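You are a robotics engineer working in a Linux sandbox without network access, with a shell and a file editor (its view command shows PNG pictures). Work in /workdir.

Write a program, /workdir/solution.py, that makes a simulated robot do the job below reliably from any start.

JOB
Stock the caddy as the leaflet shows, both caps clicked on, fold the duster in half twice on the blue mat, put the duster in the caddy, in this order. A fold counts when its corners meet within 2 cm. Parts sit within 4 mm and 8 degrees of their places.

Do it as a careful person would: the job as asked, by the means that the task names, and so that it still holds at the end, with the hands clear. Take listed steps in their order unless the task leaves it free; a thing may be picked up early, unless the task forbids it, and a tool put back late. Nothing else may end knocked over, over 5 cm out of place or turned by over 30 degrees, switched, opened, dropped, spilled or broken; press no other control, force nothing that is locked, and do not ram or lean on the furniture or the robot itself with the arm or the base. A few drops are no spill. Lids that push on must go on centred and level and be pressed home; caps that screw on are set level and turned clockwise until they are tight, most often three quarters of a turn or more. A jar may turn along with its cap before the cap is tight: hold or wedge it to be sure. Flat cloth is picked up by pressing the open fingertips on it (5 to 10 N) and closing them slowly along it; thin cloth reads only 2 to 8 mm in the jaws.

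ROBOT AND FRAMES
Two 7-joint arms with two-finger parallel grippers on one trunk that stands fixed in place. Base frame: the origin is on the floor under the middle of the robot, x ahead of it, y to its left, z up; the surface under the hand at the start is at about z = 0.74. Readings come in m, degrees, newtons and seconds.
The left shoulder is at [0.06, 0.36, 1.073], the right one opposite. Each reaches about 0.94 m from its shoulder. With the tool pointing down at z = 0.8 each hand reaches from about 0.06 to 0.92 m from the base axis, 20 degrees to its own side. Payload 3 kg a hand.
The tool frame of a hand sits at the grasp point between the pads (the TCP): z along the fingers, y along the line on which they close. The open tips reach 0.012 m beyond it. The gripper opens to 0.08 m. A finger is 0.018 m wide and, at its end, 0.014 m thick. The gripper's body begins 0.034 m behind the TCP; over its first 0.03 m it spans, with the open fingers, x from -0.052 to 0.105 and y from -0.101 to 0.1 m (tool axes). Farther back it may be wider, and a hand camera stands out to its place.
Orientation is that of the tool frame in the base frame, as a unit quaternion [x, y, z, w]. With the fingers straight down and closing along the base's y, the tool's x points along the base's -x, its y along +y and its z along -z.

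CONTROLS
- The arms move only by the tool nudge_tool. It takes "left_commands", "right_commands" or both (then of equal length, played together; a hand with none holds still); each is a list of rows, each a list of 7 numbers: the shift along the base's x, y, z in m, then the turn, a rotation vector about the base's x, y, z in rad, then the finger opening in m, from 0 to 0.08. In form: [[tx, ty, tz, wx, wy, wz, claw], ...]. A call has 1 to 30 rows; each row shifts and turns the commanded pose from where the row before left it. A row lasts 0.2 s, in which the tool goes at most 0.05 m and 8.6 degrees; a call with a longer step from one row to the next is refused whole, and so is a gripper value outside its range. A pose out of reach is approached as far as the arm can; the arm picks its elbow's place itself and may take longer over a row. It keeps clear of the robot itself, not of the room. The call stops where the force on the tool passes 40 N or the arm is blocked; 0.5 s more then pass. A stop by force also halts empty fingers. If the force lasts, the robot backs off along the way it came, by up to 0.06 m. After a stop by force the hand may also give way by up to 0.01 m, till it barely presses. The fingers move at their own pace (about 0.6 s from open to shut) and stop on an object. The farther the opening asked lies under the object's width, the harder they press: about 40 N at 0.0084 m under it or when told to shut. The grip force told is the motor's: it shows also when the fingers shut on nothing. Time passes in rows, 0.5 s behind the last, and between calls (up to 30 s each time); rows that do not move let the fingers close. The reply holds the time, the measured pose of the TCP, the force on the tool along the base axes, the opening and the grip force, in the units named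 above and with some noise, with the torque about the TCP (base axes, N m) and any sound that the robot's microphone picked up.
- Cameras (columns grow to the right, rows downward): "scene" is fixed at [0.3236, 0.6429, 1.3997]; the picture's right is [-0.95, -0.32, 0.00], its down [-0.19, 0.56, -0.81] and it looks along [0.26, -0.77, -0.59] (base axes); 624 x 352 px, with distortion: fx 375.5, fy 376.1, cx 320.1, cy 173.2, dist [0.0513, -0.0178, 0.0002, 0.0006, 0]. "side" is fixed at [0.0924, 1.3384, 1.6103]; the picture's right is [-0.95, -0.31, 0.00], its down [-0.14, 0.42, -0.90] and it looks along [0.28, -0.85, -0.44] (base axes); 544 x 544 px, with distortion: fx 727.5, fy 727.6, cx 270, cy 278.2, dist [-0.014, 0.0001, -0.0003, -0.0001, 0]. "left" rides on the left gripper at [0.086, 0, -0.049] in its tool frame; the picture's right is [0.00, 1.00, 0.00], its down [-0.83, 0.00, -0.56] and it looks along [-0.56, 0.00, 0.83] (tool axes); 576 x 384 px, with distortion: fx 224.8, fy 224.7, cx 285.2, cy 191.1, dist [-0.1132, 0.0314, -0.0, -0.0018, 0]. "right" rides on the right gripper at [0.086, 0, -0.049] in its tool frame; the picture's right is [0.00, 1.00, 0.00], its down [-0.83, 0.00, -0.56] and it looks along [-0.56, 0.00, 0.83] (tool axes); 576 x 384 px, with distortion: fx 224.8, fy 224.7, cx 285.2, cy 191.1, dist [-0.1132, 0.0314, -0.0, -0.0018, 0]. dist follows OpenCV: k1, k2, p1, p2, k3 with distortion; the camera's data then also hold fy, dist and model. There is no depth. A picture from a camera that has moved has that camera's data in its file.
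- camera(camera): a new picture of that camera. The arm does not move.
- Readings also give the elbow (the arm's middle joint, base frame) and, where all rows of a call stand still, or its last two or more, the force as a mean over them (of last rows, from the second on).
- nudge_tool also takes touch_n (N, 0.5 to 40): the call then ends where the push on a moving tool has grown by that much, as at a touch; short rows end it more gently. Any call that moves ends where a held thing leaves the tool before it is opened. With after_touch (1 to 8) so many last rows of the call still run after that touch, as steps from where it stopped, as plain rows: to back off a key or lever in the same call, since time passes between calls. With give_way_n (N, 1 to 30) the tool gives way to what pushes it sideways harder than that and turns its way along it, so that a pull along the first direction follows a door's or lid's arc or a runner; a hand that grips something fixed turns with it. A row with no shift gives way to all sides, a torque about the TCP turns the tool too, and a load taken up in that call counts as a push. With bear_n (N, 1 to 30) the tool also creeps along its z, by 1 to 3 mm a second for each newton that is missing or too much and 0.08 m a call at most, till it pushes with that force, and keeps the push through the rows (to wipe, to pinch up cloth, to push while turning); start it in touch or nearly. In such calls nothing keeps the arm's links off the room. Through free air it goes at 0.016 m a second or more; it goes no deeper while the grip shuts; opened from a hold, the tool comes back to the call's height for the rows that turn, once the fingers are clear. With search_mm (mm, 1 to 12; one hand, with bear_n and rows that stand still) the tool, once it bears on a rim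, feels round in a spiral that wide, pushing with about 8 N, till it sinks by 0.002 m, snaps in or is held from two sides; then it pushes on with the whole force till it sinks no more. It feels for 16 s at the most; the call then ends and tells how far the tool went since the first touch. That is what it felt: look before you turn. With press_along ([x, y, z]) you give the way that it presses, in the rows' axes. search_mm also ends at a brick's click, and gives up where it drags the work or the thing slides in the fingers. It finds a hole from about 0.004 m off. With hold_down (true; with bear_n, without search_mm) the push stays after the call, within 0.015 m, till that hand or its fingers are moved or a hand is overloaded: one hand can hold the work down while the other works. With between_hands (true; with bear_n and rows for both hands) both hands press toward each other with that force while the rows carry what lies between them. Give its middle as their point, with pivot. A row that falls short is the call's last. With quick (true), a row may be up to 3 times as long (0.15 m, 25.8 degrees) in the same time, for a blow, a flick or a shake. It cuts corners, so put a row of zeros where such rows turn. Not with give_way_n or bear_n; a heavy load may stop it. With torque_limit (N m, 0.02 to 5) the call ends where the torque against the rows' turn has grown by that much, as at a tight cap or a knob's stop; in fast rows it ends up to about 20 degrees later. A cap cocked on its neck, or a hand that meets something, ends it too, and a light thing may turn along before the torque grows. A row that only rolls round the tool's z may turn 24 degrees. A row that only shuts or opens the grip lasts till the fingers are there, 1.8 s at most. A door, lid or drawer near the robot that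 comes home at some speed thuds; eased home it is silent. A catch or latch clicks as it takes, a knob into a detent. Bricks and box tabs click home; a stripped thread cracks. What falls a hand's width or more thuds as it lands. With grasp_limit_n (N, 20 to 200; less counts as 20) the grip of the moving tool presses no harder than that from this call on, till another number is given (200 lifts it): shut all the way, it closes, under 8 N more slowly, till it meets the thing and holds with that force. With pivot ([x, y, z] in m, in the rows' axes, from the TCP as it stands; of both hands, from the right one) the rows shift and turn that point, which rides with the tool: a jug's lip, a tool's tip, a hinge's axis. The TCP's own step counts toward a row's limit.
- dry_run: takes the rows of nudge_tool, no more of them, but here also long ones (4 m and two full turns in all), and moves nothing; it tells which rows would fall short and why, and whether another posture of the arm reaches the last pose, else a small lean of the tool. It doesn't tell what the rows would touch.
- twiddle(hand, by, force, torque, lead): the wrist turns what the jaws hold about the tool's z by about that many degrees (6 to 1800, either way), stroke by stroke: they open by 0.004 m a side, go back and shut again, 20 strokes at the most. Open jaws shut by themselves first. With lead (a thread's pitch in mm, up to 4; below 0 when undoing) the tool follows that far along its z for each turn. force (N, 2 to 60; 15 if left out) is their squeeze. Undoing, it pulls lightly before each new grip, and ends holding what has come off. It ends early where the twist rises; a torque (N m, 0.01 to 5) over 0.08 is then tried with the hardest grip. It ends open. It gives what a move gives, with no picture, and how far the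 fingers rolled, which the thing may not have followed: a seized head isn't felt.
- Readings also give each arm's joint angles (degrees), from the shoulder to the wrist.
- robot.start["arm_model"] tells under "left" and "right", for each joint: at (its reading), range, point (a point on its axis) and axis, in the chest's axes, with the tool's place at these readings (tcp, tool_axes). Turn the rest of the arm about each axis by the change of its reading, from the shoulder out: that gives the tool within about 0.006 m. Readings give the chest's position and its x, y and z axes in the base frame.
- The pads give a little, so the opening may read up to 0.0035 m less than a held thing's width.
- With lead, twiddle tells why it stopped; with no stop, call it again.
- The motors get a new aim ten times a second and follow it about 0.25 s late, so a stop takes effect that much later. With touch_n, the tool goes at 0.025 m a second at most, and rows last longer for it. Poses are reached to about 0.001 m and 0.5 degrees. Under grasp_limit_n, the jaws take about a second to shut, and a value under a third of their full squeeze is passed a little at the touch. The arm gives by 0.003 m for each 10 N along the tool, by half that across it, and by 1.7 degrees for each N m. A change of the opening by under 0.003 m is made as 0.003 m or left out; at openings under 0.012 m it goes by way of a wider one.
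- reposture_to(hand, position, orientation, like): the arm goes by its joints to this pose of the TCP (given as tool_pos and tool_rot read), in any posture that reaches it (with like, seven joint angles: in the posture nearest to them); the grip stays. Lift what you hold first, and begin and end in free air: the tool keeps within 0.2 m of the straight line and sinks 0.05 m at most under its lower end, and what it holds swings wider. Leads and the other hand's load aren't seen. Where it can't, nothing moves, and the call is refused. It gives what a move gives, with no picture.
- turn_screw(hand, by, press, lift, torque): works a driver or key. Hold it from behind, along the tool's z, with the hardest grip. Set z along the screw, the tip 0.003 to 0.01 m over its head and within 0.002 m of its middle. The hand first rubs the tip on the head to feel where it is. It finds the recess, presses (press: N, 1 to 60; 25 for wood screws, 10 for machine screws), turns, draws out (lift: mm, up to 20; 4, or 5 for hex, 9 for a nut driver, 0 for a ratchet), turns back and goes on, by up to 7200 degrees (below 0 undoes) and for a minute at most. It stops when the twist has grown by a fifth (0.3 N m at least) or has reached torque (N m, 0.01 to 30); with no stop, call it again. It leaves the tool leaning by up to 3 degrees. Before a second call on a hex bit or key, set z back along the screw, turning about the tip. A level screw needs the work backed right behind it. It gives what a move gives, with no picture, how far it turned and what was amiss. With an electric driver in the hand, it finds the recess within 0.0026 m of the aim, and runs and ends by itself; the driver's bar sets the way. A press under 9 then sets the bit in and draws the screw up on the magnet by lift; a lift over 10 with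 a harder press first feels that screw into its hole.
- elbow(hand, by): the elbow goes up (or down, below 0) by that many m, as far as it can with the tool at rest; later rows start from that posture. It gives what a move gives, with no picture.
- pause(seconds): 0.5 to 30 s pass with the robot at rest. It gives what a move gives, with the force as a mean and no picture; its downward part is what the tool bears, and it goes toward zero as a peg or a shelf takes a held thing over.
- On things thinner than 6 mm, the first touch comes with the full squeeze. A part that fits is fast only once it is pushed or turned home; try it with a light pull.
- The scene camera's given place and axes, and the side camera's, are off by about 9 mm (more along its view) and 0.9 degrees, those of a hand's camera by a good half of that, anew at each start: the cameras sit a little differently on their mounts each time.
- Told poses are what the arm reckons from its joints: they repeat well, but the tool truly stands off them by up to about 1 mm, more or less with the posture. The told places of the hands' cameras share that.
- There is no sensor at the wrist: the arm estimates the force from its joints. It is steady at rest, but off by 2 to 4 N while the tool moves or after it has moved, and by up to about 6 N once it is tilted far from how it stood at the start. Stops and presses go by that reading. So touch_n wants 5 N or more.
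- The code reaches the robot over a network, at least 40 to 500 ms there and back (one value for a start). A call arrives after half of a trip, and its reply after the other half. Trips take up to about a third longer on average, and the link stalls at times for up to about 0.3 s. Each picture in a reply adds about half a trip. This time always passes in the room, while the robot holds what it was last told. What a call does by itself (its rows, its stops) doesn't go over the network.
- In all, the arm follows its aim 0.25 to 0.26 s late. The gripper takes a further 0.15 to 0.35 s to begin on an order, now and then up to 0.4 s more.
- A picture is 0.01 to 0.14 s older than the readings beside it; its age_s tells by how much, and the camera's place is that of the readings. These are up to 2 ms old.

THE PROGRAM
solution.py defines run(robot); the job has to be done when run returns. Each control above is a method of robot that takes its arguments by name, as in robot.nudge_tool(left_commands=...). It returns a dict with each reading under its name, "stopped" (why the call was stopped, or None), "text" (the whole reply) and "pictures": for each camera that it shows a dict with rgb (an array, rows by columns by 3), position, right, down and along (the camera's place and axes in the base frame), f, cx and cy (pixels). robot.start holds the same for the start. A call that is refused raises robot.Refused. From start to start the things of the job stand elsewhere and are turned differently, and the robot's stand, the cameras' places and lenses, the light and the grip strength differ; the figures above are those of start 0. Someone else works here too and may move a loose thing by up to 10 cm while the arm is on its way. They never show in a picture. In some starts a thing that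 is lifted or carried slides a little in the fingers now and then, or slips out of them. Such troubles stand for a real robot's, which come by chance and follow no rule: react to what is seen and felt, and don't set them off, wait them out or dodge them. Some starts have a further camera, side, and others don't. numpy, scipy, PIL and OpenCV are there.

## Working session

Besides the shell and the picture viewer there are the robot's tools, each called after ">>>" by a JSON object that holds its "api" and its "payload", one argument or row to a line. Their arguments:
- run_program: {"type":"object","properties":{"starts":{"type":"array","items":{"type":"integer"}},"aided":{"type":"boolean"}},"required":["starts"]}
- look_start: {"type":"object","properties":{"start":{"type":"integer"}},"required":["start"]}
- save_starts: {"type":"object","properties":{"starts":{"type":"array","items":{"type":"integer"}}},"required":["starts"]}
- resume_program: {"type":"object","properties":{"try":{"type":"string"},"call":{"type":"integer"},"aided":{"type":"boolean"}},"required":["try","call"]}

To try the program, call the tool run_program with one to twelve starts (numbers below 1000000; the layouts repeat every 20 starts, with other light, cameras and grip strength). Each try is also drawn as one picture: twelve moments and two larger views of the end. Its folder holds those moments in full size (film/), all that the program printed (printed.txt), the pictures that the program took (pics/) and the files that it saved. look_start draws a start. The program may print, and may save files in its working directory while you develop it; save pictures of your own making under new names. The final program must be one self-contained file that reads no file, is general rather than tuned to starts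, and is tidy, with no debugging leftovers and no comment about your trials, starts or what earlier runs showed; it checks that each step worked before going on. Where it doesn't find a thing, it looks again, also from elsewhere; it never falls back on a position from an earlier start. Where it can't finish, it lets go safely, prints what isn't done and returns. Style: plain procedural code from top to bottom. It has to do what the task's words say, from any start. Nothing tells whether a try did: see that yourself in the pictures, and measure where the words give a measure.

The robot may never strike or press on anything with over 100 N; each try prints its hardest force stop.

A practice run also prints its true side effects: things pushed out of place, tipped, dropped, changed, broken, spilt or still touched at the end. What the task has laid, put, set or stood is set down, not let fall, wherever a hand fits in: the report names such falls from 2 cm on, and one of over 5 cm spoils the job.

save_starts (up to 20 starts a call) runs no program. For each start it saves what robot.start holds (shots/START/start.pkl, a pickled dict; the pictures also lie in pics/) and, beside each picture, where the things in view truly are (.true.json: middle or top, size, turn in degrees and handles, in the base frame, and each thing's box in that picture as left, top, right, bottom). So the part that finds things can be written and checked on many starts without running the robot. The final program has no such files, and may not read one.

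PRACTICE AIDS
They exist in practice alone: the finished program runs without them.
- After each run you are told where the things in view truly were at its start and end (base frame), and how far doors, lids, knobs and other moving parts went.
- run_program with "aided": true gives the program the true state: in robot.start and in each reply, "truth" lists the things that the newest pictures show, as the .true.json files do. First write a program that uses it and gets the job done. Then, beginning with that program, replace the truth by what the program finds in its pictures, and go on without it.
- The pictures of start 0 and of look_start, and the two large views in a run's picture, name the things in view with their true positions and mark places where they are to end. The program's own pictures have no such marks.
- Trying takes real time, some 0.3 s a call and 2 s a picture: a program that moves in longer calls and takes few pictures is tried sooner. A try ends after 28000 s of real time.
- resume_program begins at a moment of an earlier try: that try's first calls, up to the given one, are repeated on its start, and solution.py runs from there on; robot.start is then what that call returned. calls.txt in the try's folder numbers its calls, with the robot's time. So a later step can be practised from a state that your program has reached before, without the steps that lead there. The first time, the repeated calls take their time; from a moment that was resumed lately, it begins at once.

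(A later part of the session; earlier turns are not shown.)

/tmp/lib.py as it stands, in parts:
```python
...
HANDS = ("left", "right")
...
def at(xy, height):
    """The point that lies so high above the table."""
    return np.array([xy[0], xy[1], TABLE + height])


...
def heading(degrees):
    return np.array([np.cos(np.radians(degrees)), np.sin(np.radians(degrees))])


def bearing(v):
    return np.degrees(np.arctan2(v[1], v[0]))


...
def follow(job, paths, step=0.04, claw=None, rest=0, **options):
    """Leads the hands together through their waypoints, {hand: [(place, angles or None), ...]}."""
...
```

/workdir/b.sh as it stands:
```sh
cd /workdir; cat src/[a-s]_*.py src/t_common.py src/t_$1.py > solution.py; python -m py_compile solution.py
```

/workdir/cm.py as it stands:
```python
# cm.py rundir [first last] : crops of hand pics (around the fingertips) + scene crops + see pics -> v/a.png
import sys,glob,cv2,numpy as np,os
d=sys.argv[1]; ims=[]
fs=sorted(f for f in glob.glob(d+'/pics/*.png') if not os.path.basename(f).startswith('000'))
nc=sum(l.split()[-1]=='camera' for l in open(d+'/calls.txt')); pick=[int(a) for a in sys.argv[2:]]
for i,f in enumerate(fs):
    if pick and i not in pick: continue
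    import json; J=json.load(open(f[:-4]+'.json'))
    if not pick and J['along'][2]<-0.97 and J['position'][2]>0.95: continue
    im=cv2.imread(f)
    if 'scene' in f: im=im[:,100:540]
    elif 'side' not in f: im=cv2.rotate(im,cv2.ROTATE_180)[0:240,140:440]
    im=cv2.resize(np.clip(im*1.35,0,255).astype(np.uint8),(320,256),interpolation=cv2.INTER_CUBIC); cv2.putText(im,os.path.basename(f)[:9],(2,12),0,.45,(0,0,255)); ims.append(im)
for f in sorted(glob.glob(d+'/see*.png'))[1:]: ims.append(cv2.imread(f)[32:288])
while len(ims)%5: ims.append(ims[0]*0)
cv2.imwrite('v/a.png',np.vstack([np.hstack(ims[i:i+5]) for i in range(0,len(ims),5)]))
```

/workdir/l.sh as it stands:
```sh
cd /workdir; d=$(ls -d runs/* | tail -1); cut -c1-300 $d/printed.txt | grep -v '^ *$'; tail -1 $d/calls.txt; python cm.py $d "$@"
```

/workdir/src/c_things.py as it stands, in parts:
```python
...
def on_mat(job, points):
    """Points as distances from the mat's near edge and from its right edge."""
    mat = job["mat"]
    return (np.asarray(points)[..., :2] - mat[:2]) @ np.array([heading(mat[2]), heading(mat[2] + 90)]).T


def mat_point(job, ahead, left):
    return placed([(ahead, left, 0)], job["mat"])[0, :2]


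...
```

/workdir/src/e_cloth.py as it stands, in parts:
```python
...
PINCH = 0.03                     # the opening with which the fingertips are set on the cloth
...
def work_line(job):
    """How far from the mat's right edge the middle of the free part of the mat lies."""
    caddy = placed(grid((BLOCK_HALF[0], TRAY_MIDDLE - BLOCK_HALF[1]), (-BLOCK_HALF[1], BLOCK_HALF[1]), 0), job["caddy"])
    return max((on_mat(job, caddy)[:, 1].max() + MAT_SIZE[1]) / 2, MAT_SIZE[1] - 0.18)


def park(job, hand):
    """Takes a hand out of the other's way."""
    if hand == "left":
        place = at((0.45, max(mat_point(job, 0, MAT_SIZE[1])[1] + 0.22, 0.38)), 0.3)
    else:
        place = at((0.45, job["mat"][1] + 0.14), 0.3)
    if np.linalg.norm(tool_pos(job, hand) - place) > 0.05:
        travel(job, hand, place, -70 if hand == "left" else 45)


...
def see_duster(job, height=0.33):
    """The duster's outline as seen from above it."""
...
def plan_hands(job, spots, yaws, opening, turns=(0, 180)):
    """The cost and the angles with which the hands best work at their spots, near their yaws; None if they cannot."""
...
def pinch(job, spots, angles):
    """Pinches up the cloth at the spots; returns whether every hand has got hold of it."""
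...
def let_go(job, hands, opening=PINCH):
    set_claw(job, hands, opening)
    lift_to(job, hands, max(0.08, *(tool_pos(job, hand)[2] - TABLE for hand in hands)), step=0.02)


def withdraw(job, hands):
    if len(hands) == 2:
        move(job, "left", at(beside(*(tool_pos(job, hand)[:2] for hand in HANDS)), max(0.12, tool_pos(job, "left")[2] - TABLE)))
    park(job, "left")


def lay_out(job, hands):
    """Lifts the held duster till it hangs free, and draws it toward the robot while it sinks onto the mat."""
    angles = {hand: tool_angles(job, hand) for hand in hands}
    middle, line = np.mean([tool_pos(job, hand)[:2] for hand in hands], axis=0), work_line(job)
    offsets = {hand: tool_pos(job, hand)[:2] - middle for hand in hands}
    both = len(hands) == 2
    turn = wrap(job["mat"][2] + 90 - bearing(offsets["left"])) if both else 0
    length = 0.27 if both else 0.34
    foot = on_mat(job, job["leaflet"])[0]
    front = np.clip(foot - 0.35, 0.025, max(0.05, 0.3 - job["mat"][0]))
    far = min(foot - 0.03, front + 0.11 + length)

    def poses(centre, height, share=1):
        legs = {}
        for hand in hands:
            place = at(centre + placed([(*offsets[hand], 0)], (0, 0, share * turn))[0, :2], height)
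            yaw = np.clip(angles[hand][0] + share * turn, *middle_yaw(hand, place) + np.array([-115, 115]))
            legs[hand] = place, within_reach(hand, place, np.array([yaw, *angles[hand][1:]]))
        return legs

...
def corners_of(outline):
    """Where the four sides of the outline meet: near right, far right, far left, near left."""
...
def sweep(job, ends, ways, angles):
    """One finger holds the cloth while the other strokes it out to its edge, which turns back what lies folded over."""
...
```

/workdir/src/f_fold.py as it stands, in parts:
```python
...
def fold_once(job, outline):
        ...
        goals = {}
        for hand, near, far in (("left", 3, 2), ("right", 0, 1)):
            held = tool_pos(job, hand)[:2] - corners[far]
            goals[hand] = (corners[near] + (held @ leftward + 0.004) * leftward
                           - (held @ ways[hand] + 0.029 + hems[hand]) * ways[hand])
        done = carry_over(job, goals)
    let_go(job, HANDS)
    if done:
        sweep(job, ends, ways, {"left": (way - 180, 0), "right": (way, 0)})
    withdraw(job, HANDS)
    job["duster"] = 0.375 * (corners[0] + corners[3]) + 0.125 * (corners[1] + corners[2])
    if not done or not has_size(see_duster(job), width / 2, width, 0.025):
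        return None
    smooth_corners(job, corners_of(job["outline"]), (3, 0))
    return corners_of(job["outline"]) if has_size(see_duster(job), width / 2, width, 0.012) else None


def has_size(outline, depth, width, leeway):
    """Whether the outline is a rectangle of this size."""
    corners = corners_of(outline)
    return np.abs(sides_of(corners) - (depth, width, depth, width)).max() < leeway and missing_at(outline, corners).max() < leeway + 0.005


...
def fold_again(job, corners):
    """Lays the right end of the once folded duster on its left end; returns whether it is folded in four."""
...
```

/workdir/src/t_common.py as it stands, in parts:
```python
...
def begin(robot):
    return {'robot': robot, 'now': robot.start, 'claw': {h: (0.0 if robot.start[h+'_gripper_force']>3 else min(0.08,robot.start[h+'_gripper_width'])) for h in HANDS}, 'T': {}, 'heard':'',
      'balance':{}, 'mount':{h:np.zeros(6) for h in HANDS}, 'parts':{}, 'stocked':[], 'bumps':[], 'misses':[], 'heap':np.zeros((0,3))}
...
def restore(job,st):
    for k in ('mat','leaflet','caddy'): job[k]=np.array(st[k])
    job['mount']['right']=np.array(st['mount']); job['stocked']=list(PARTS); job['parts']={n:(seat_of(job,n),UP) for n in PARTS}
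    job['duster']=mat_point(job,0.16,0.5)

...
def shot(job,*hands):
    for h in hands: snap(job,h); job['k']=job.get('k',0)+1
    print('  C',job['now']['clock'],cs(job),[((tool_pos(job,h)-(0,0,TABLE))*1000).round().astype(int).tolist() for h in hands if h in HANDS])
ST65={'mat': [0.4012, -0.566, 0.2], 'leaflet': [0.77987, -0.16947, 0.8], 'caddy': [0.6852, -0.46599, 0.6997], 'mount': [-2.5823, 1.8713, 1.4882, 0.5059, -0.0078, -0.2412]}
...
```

View /workdir/v/a.png

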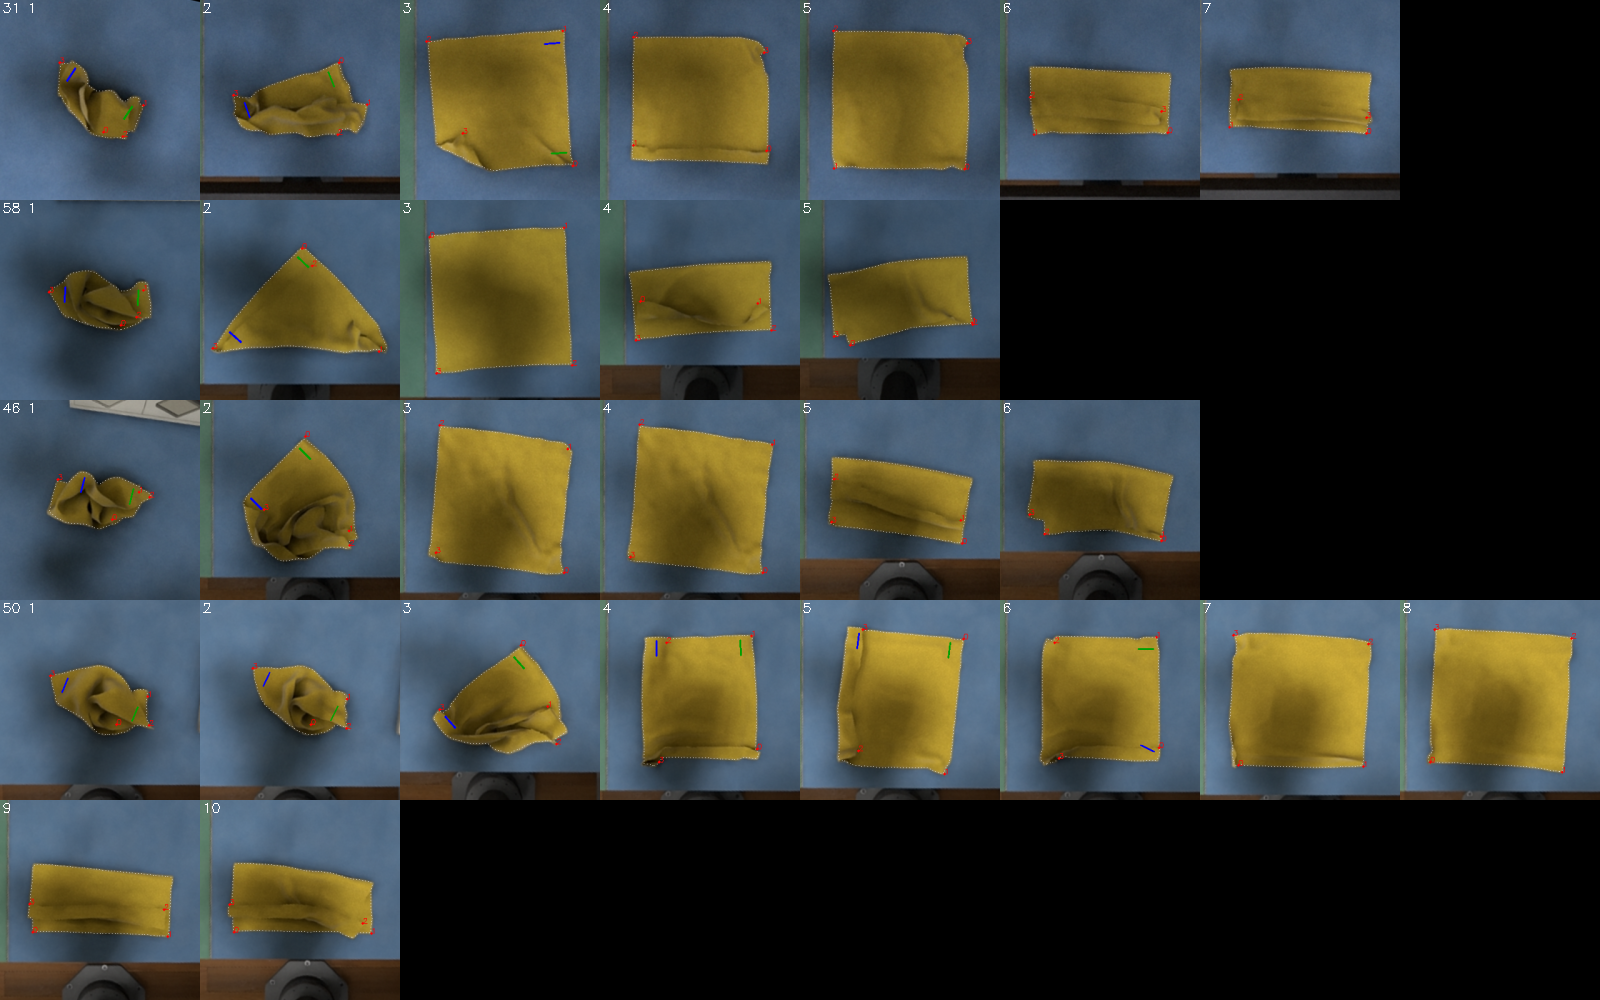

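```bash
cd /workdir && python - <<'EOF'
s=open('src/f_fold.py').read()
s=s.replace('''        sweep(job, ends, ways, {"left": (way - 180, 0), "right": (way, 0)})
''','''        for back in (0.035, 0):
            sweep(job, {hand: ends[hand] - back * ways[hand] for hand in HANDS}, ways, {"left": (way - 180, 0), "right": (way, 0)})
''')
s=s.replace('''def has_size(''','''def fold_middle(job, outline):
    """Lifts the flat duster by its middle line and lays it down doubled; returns its corners after that, or None."""
    corners = corners_of(outline)
    right, left = corners[:2].mean(axis=0), corners[2:].mean(axis=0)
    width, way = np.linalg.norm(left - right), bearing(left - right)
    spots = {"left": left - 0.02 * heading(way), "right": right + 0.02 * heading(way)}
    plan = plan_hands(job, spots, {"left": way + 180, "right": way}, PINCH, (0, 15, -15))
    done = plan is not None and pinch(job, spots, plan[1])
    if done:
        front, line = work_front(job), work_line(job)
        paths = {}
        for hand, side in (("left", 1), ("right", -1)):
            angles = plan[1][hand] + (job["mat"][2] + 90 - way, 0, 0)
            paths[hand] = [(at(spots[hand], 0.16), None)] + [
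                (at(mat_point(job, front + ahead, line + side * (width / 2 - 0.02)), height), angles)
                for ahead, height in ((-0.02, 0.16), (0.0, 0.135), (0.09, 0.095), (0.16, 0.028))]
        follow(job, {hand: path[:2] for hand, path in paths.items()}, step=0.02, rest=4)
        shot(job, "right")
        follow(job, {hand: path[2:] for hand, path in paths.items()}, step=0.015)
        shot(job, "right")
        job["duster"] = mat_point(job, front + 0.11, line)
    let_go(job, HANDS)
    withdraw(job, HANDS)
    return corners_of(job["outline"]) if done and has_size(see_duster(job), width / 2, width, 0.012) else None


def has_size(''')
open('src/f_fold.py','w').write(s)
s=open('src/e_cloth.py').read()
s=s.replace('''def park(job''','''def work_front(job):
    """How far from the mat's near edge the spread duster is to begin."""
    return np.clip(on_mat(job, job["leaflet"])[0] - 0.35, 0.035, max(0.05, 0.31 - job["mat"][0]))


def park(job''')
s=s.replace('''    foot = on_mat(job, job["leaflet"])[0]
    front = np.clip(foot - 0.35, 0.025, max(0.05, 0.3 - job["mat"][0]))
    far = min(foot - 0.03, front + 0.11 + length)
''','''    front = work_front(job)
    far = min(on_mat(job, job["leaflet"])[0] - 0.03, front + 0.11 + length)
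''')
open('src/e_cloth.py','w').write(s)
EOF
cat > src/t_fold.py <<'EOF'

def run(robot):
    job = begin(robot); restore(job,ST65)
    job['duster']=np.array([0.563,-0.069])
    try:
        print(fold_middle(job,see_duster(job)) is not None)
        print(fold_again(job,corners_of(job['outline'])))
    except RuntimeError as e: print('FAILED',e)
    print(' '*2500)
EOF
sh b.sh fold;  for s in 27 48; do echo == $s; grep -v '^ *$' runs/029_start$s/printed.txt | sed -n '/^STOCKED/,$p' | grep -v '^ pairs\|^ grip\|stretched\|^  C\|entry' | tail -n 12 | cut -c1-200; done
```

```text
== 27
  spread? [270. 270. 270. 274.] [-1. -1. -1. -0.] [7. 2. 3. 6.]
  pinched 379.3 [0.0024, 0.0024]
SEE 5 407.2 0.5 0.759 (445 -228 4) (433 -213 12) (433 52 13) (432 45 1) Q [[437 -228] [573 -224] [564 55] [429 50]] [136. 279. 135. 278.] [19, 7]
SEE 6 445.5 0.51 0.758 (444 -229 4) (432 -218 14) (431 53 6) (433 47 1) Q [[436 -228] [573 -225] [566 51] [433 50]] [136. 277. 133. 278.] [16, 6]
FOLD1 True
  scooped 0.005
SEE 7 488.2 0.28 0.77 (438 29 14) (427 36 5) (432 50 7) (434 44 1) Q [[434 -97] [574 -91] [568 48] [424 47]] [140. 139. 144. 145.] [13, 21, 14, 15, 10, 6]
SEE 8 542.4 0.28 0.758 (430 38 7) (425 45 3) (433 59 6) (434 53 1) Q [[432 -89] [572 -82] [569 55] [424 56]] [140. 137. 145. 146.] [8, 21, 16, 15, 12, 6]
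FOLD2
  took 0.0021
SEE 9 585.9 0.27 0.763 (465 -425 9) (471 -415 5) (481 -404 8) (480 -411 5) Q [[465 -552] [599 -562] [613 -429] [466 -399]] [134. 133. 150. 153.] [11, 26, 14, 20, 9, 7]
END
== 48
  pinched 634.5 [0.0023, 0.0]
  pinched 645.4 [0.0023, 0.0016]
SEE 9 674.5 0.51 0.76 (460 -155 4) (480 -166 5) (458 105 6) (473 107 20) Q [[465 -166] [601 -160] [594 120] [454 110]] [137. 281. 140. 276.] [22, 15]
SEE 10 716.2 0.5 0.76 (459 -157 3) (480 -166 5) (459 105 6) (464 112 20) Q [[465 -165] [602 -158] [595 117] [456 112]] [137. 275. 140. 278.] [22, 8]
FOLD1 True
  scooped 0.0036
SEE 11 755.0 0.26 0.78 (455 106 18) (483 101 12) (459 103 3) (459 109 11) Q [[461 -32] [600 -25] [591 109] [454 109]] [139. 135. 137. 142.] [28, 5, 24, 5, 25, 6]
SEE 12 813.8 0.27 0.759 (455 117 11) (468 112 11) (459 112 3) (458 118 9) Q [[461 -22] [599 -18] [593 125] [454 118]] [138. 143. 139. 141.] [13, 6, 9, 3, 11, 6]
FOLD2
  took 0.0034
SEE 13 860.0 0.26 0.766 (463 -375 14) (472 -384 14) (468 -383 7) (466 -375 12) Q [[480 -515] [611 -502] [604 -366] [461 -371]] [131. 137. 143. 145.] [12, 9, 4, 3, 10, 8]
END
```

>>> {"api": "resume_program", "payload": {
  "try": "020_start65",
  "call": 220,
  "aided": true
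}}

```text
start 65: the program ran to its end; ended at 734 s after 65 calls; force stops 0; side effects: none; picture: runs/030_start65/film.png
truly, at the start (base frame, m): screen spray middle [0.819, -0.482, 0.788], turned -98.0 degrees; swab tube middle [0.695, -0.198, 0.775], turned 139.0 degrees; dusting brush middle [0.663, -0.335, 0.777], turned 90.0 degrees; key cleaner middle [0.749, -0.282, 0.78], turned -85.0 degrees; spray cap middle [0.652, -0.29, 0.753], turned -135.0 degrees; tube cap middle [0.475, -0.269, 0.748], turned -12.0 degrees; duster middle [0.547, -0.052, 0.767], its own corners [[0.5, -0.048, 0.742], [0.496, -0.127, 0.741], [0.484, -0.119, 0.741], [0.578, 0.054, 0.741]], 18% lying open; blue mat top [0.747, -0.207, 0.74], turned -90.0 degrees; caddy top [0.561, -0.468, 0.744], turned -89.0 degrees; caddy leaflet middle [0.876, -0.169, 0.873], turned -90.0 degrees; keyboard middle [0.29, -0.758, 1.044], turned -180.0 degrees; postal box lid flap middle [0.602, 0.25, 0.741], turned to 0.0 degrees (shut 90.0, open 0.0); caddy middle [0.593, -0.468, 0.752], turned -89.0 degrees
truly, at the end (base frame, m): screen spray middle [0.685, -0.4, 0.792], turned -101.0 degrees; swab tube middle [0.686, -0.452, 0.779], turned 140.0 degrees; dusting brush middle [0.686, -0.499, 0.781], turned -29.0 degrees; key cleaner middle [0.686, -0.538, 0.784], turned -2.0 degrees; spray cap middle [0.685, -0.4, 0.831], turned -139.0 degrees; tube cap middle [0.686, -0.452, 0.815], turned -2.0 degrees; duster middle [0.543, 0.035, 0.744], its own corners [[0.484, 0.105, 0.742], [0.484, 0.095, 0.757], [0.486, 0.109, 0.755], [0.478, 0.1, 0.747]], 27% lying open; blue mat top [0.747, -0.207, 0.74], turned -90.0 degrees; caddy top [0.561, -0.468, 0.744],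 turned -89.0 degrees; postal box right lid wing middle [0.49, 0.344, 0.741], turned to 0.0 degrees (shut 90.0, open 0.0); postal box right back ear middle [0.48, 0.45, 0.741], turned to 0.0 degrees (shut 90.0, open 0.0); postal box lid middle [0.602, 0.347, 0.741], turned to 0.0 degrees (shut 90.0, open 0.0); postal box back wall middle [0.602, 0.449, 0.741], turned to -0.0 degrees (shut 90.0, open 0.0); postal box right side middle [0.48, 0.557, 0.741], turned to 0.0 degrees (shut 90.0, open 0.0); postal box lid flap middle [0.602, 0.25, 0.741], turned to 0.0 degrees (shut 90.0, open 0.0); postal box middle [0.602, 0.557, 0.741], turned -180.0 degrees
truly, parts that move: postal box lid flap turns from 90 (shut) to 0 (open) degrees: 0 at the start, 0 to 0 on the way, 0 at the end; postal box right lid wing turns from 90 (shut) to 0 (open) degrees: 0 at the start, 0 to 0 on the way, 0 at the end; postal box right back ear turns from 90 (shut) to 0 (open) degrees: 0 at the start, 0 to 0 on the way, 0 at the end; postal box lid turns from 90 (shut) to 0 (open) degrees: 0 at the start, 0 to 0 on the way, 0 at the end; postal box back wall turns from 90 (shut) to 0 (open) degrees: -0 at the start, -0 to -0 on the way, -0 at the end; postal box right side turns from 90 (shut) to 0 (open) degrees: 0 at the start, 0 to 0 on the way, 0 at the end; postal box left lid wing turns from 90 (shut) to 0 (open) degrees: 0 at the start, 0 to 0 on the way, 0 at the end
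```

```bash
cd /workdir && sh l.sh
```

```text
SEE 1 575.4 0.97 0.756 (708 68 1) (707 -204 1) (449 -212 5) (442 57 5) Q [[442 -207] [710 -206] [706 69] [434 62]] [268. 275. 272. 269.] []
STOP 598.1 stopped in row 3 (right hand): the held thing left the tool; the commanded pose is now the measured one
  pinched 598.1 [0.0024, 0.0]
  pinched 608.9 [0.0024, 0.0019]
  C 613.8 (402 100 25) (415 -164 26) (412 -174 31) (406 98 31) [[415, -144, 161]]
  C 618.6 (481 107 2) (483 -168 10) (474 -171 5) (478 99 9) [[594, -144, 29]]
SEE 2 633.6 0.5 0.758 (484 106 2) (483 -170 8) (475 -174 4) (480 97 10) Q [[468 -175] [601 -173] [612 102] [475 104]] [133. 275. 137. 280.] [8, 9]
True
  scooped 0.0029
  C 659.7 (482 99 3) (513 -157 52) (503 -159 70) (479 91 10) [[536, -131, 56]]
  C 663.7 (482 99 3) (534 23 25) (510 48 69) (479 91 10) [[542, 49, 33]]
SEE 3 677.4 0.26 0.772 (482 99 1) (494 82 24) (490 99 26) (480 91 9) Q [[467 -37] [608 -43] [610 93] [480 103]] [140. 135. 131. 140.] [20, 8, 17, 8, 16, 12]
SEE 4 732.9 0.27 0.759 (484 105 2) (484 95 17) (486 109 15) (478 100 7) Q [[470 -32] [608 -37] [615 98] [479 110]] [138. 136. 137. 141.] [9, 4, 14, 7, 7, 12]
True
285 733.2 s camera
```

View /workdir/v/a.png

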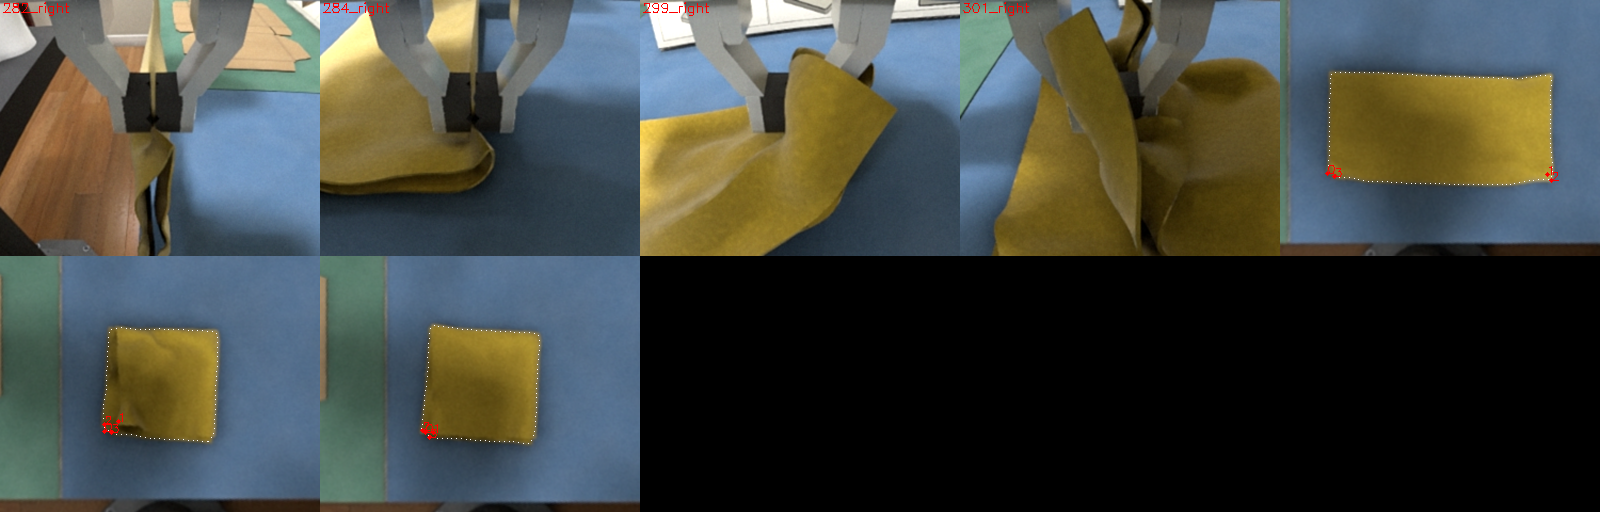

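```bash
cd /workdir
grep -v '^ *$' runs/029_start42/printed.txt | sed -n '8,30p' | cut -c1-130; echo; grep -v '^ *$' runs/029_start55/printed.txt | sed -n '/hover key/,$p' | cut -c1-130 | head -24; grep -h "seated\|held" runs/029_start*/printed.txt | awk '/seated/{print $2,$NF} /  held/{print "held",$3}' | sort | awk '{a[$1]=a[$1]" "$2} END{for(k in a)print k,a[k]}' | cut -c1-200
```

```text
hover screen spray [83.  0.] [ 0.6452 -0.1133  0.74  ] 0.79
  grip [ 0.645  -0.1123  0.8047] 0.031
  held 0.61 0.61 [-0.8  0.2 -1.4] [ 0.5  0.  -0. ]
  moved? tube cap [ 0.682  -0.1646  0.74  ] 0.12
  over 74.0 [  0.725   -0.428  -40.4127]
  touch 0.0015  [0.4 1.  1.5]
  seated screen spray [0.3 0.4 0. ] 0.92
hover spray cap [70.  0.] [ 0.5644 -0.1246  0.74  ] 0.8
  grip [ 0.5648 -0.1234  0.7568] 0.0
  moved? spray cap [ 0.5657 -0.1953  0.74  ] 0.99
hover spray cap [70.  0.] [ 0.5657 -0.1953  0.74  ] 0.99
hover spray cap [93.  0.] [ 0.5655 -0.1954  0.74  ] 0.82
  grip [ 0.5653 -0.1944  0.7579] 0.0241
  held 1.0 1.0 [-1.  -0.2 -1.6] [-0.4  0.   0. ]
  moved? tube cap [ 0.6819 -0.1651  0.74  ] 0.13
  over 74.0 [  0.7252  -0.4285 -40.4464]
  touch 0.0021  [0.  1.5 2.1]
NOTE 91.7 {'heard': 'snap'}
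  pressed 0.0009 snap
  moved? key cleaner [ 0.8608 -0.1484  0.74  ] 0.39
  seated spray cap [ 1.4 -1.2  0. ] 0.23
  search spray cap [ 0.7042 -0.3165  0.74  ] 0.75
  search spray cap [ 0.7011 -0.311   0.74  ] 0.72

hover key cleaner [78.  0.] [ 0.5259 -0.2065  0.74  ] 0.68
  grip [ 0.5257 -0.2071  0.7983] 0.0174
  held 0.98 0.98 [ 0.6 -0.   0.2] [-0.2 -0.   0. ]
  over 79.0 [ 0.5656 -0.3857 -0.1762]
  touch -0.0003  [-0.2 -0.7 -0.3]
  seated key cleaner [-0.5 -5.1  0. ] 0.97
  search key cleaner [ 0.5676 -0.4627  0.74  ] 0.57
  search key cleaner [ 0.5663 -0.4606  0.74  ] 0.49
hover key cleaner [79.  0.] [ 0.5681 -0.458   0.74  ] 0.1
  search key cleaner [ 0.5676 -0.4624  0.74  ] 0.56
  search key cleaner [ 0.5664 -0.4607  0.74  ] 0.46
hover key cleaner [79.  0.] [ 0.5742 -0.4588  0.74  ] 0.13
  search key cleaner [ 0.5678 -0.4624  0.74  ] 0.55
  search key cleaner [ 0.5662 -0.4603  0.74  ] 0.46
hover key cleaner [79.  0.] [ 0.5664 -0.455   0.74  ] 0.14
  search key cleaner [ 0.5678 -0.4624  0.74  ] 0.59
  search key cleaner [ 0.5663 -0.4605  0.74  ] 0.49
hover key cleaner [79.  0.] [ 0.5663 -0.4551  0.74  ] 0.18
  search key cleaner [ 0.5675 -0.4625  0.74  ] 0.62
  search key cleaner [ 0.5666 -0.4609  0.74  ] 0.52
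hover key cleaner [79.  0.] [ 0.5664 -0.4549  0.74  ] 0.17
  search key cleaner [ 0.568  -0.4627  0.74  ] 0.59
  search key cleaner [ 0.5661 -0.4602  0.74  ] 0.47
hover key cleaner [79.  0.] [ 0.5661 -0.4548  0.74  ] 0.14
screen  0.83 0.84 0.85 0.86 0.87 0.89 0.92 0.92
key  0.94 0.95 0.97 0.97 0.97 0.97 0.98
tube  0.65 0.75 0.76 0.82 0.88 0.9 0.9
spray  0.23 0.81 0.84 0.84 0.84 0.91 0.96 0.96
held  0.61 0.62 0.74 0.77 0.83 0.86 0.87 0.87 0.89 0.9 0.91 0.91 0.93 0.93 0.94 0.96 0.96 0.96 0.96 0.96 0.97 0.97 0.98 0.98 0.98 0.98 0.98 0.98 1.0 1.0 1.0 1.0 1.0 1.0 1.0 1.0 1.0 1.0 1.0 1.0 1.0 1.0
swab  0.0 0.91 0.97 0.98 0.98 0.98 1.0 1.0
dusting  0.87 0.87 0.94 0.94 0.97 0.97 1.0
```

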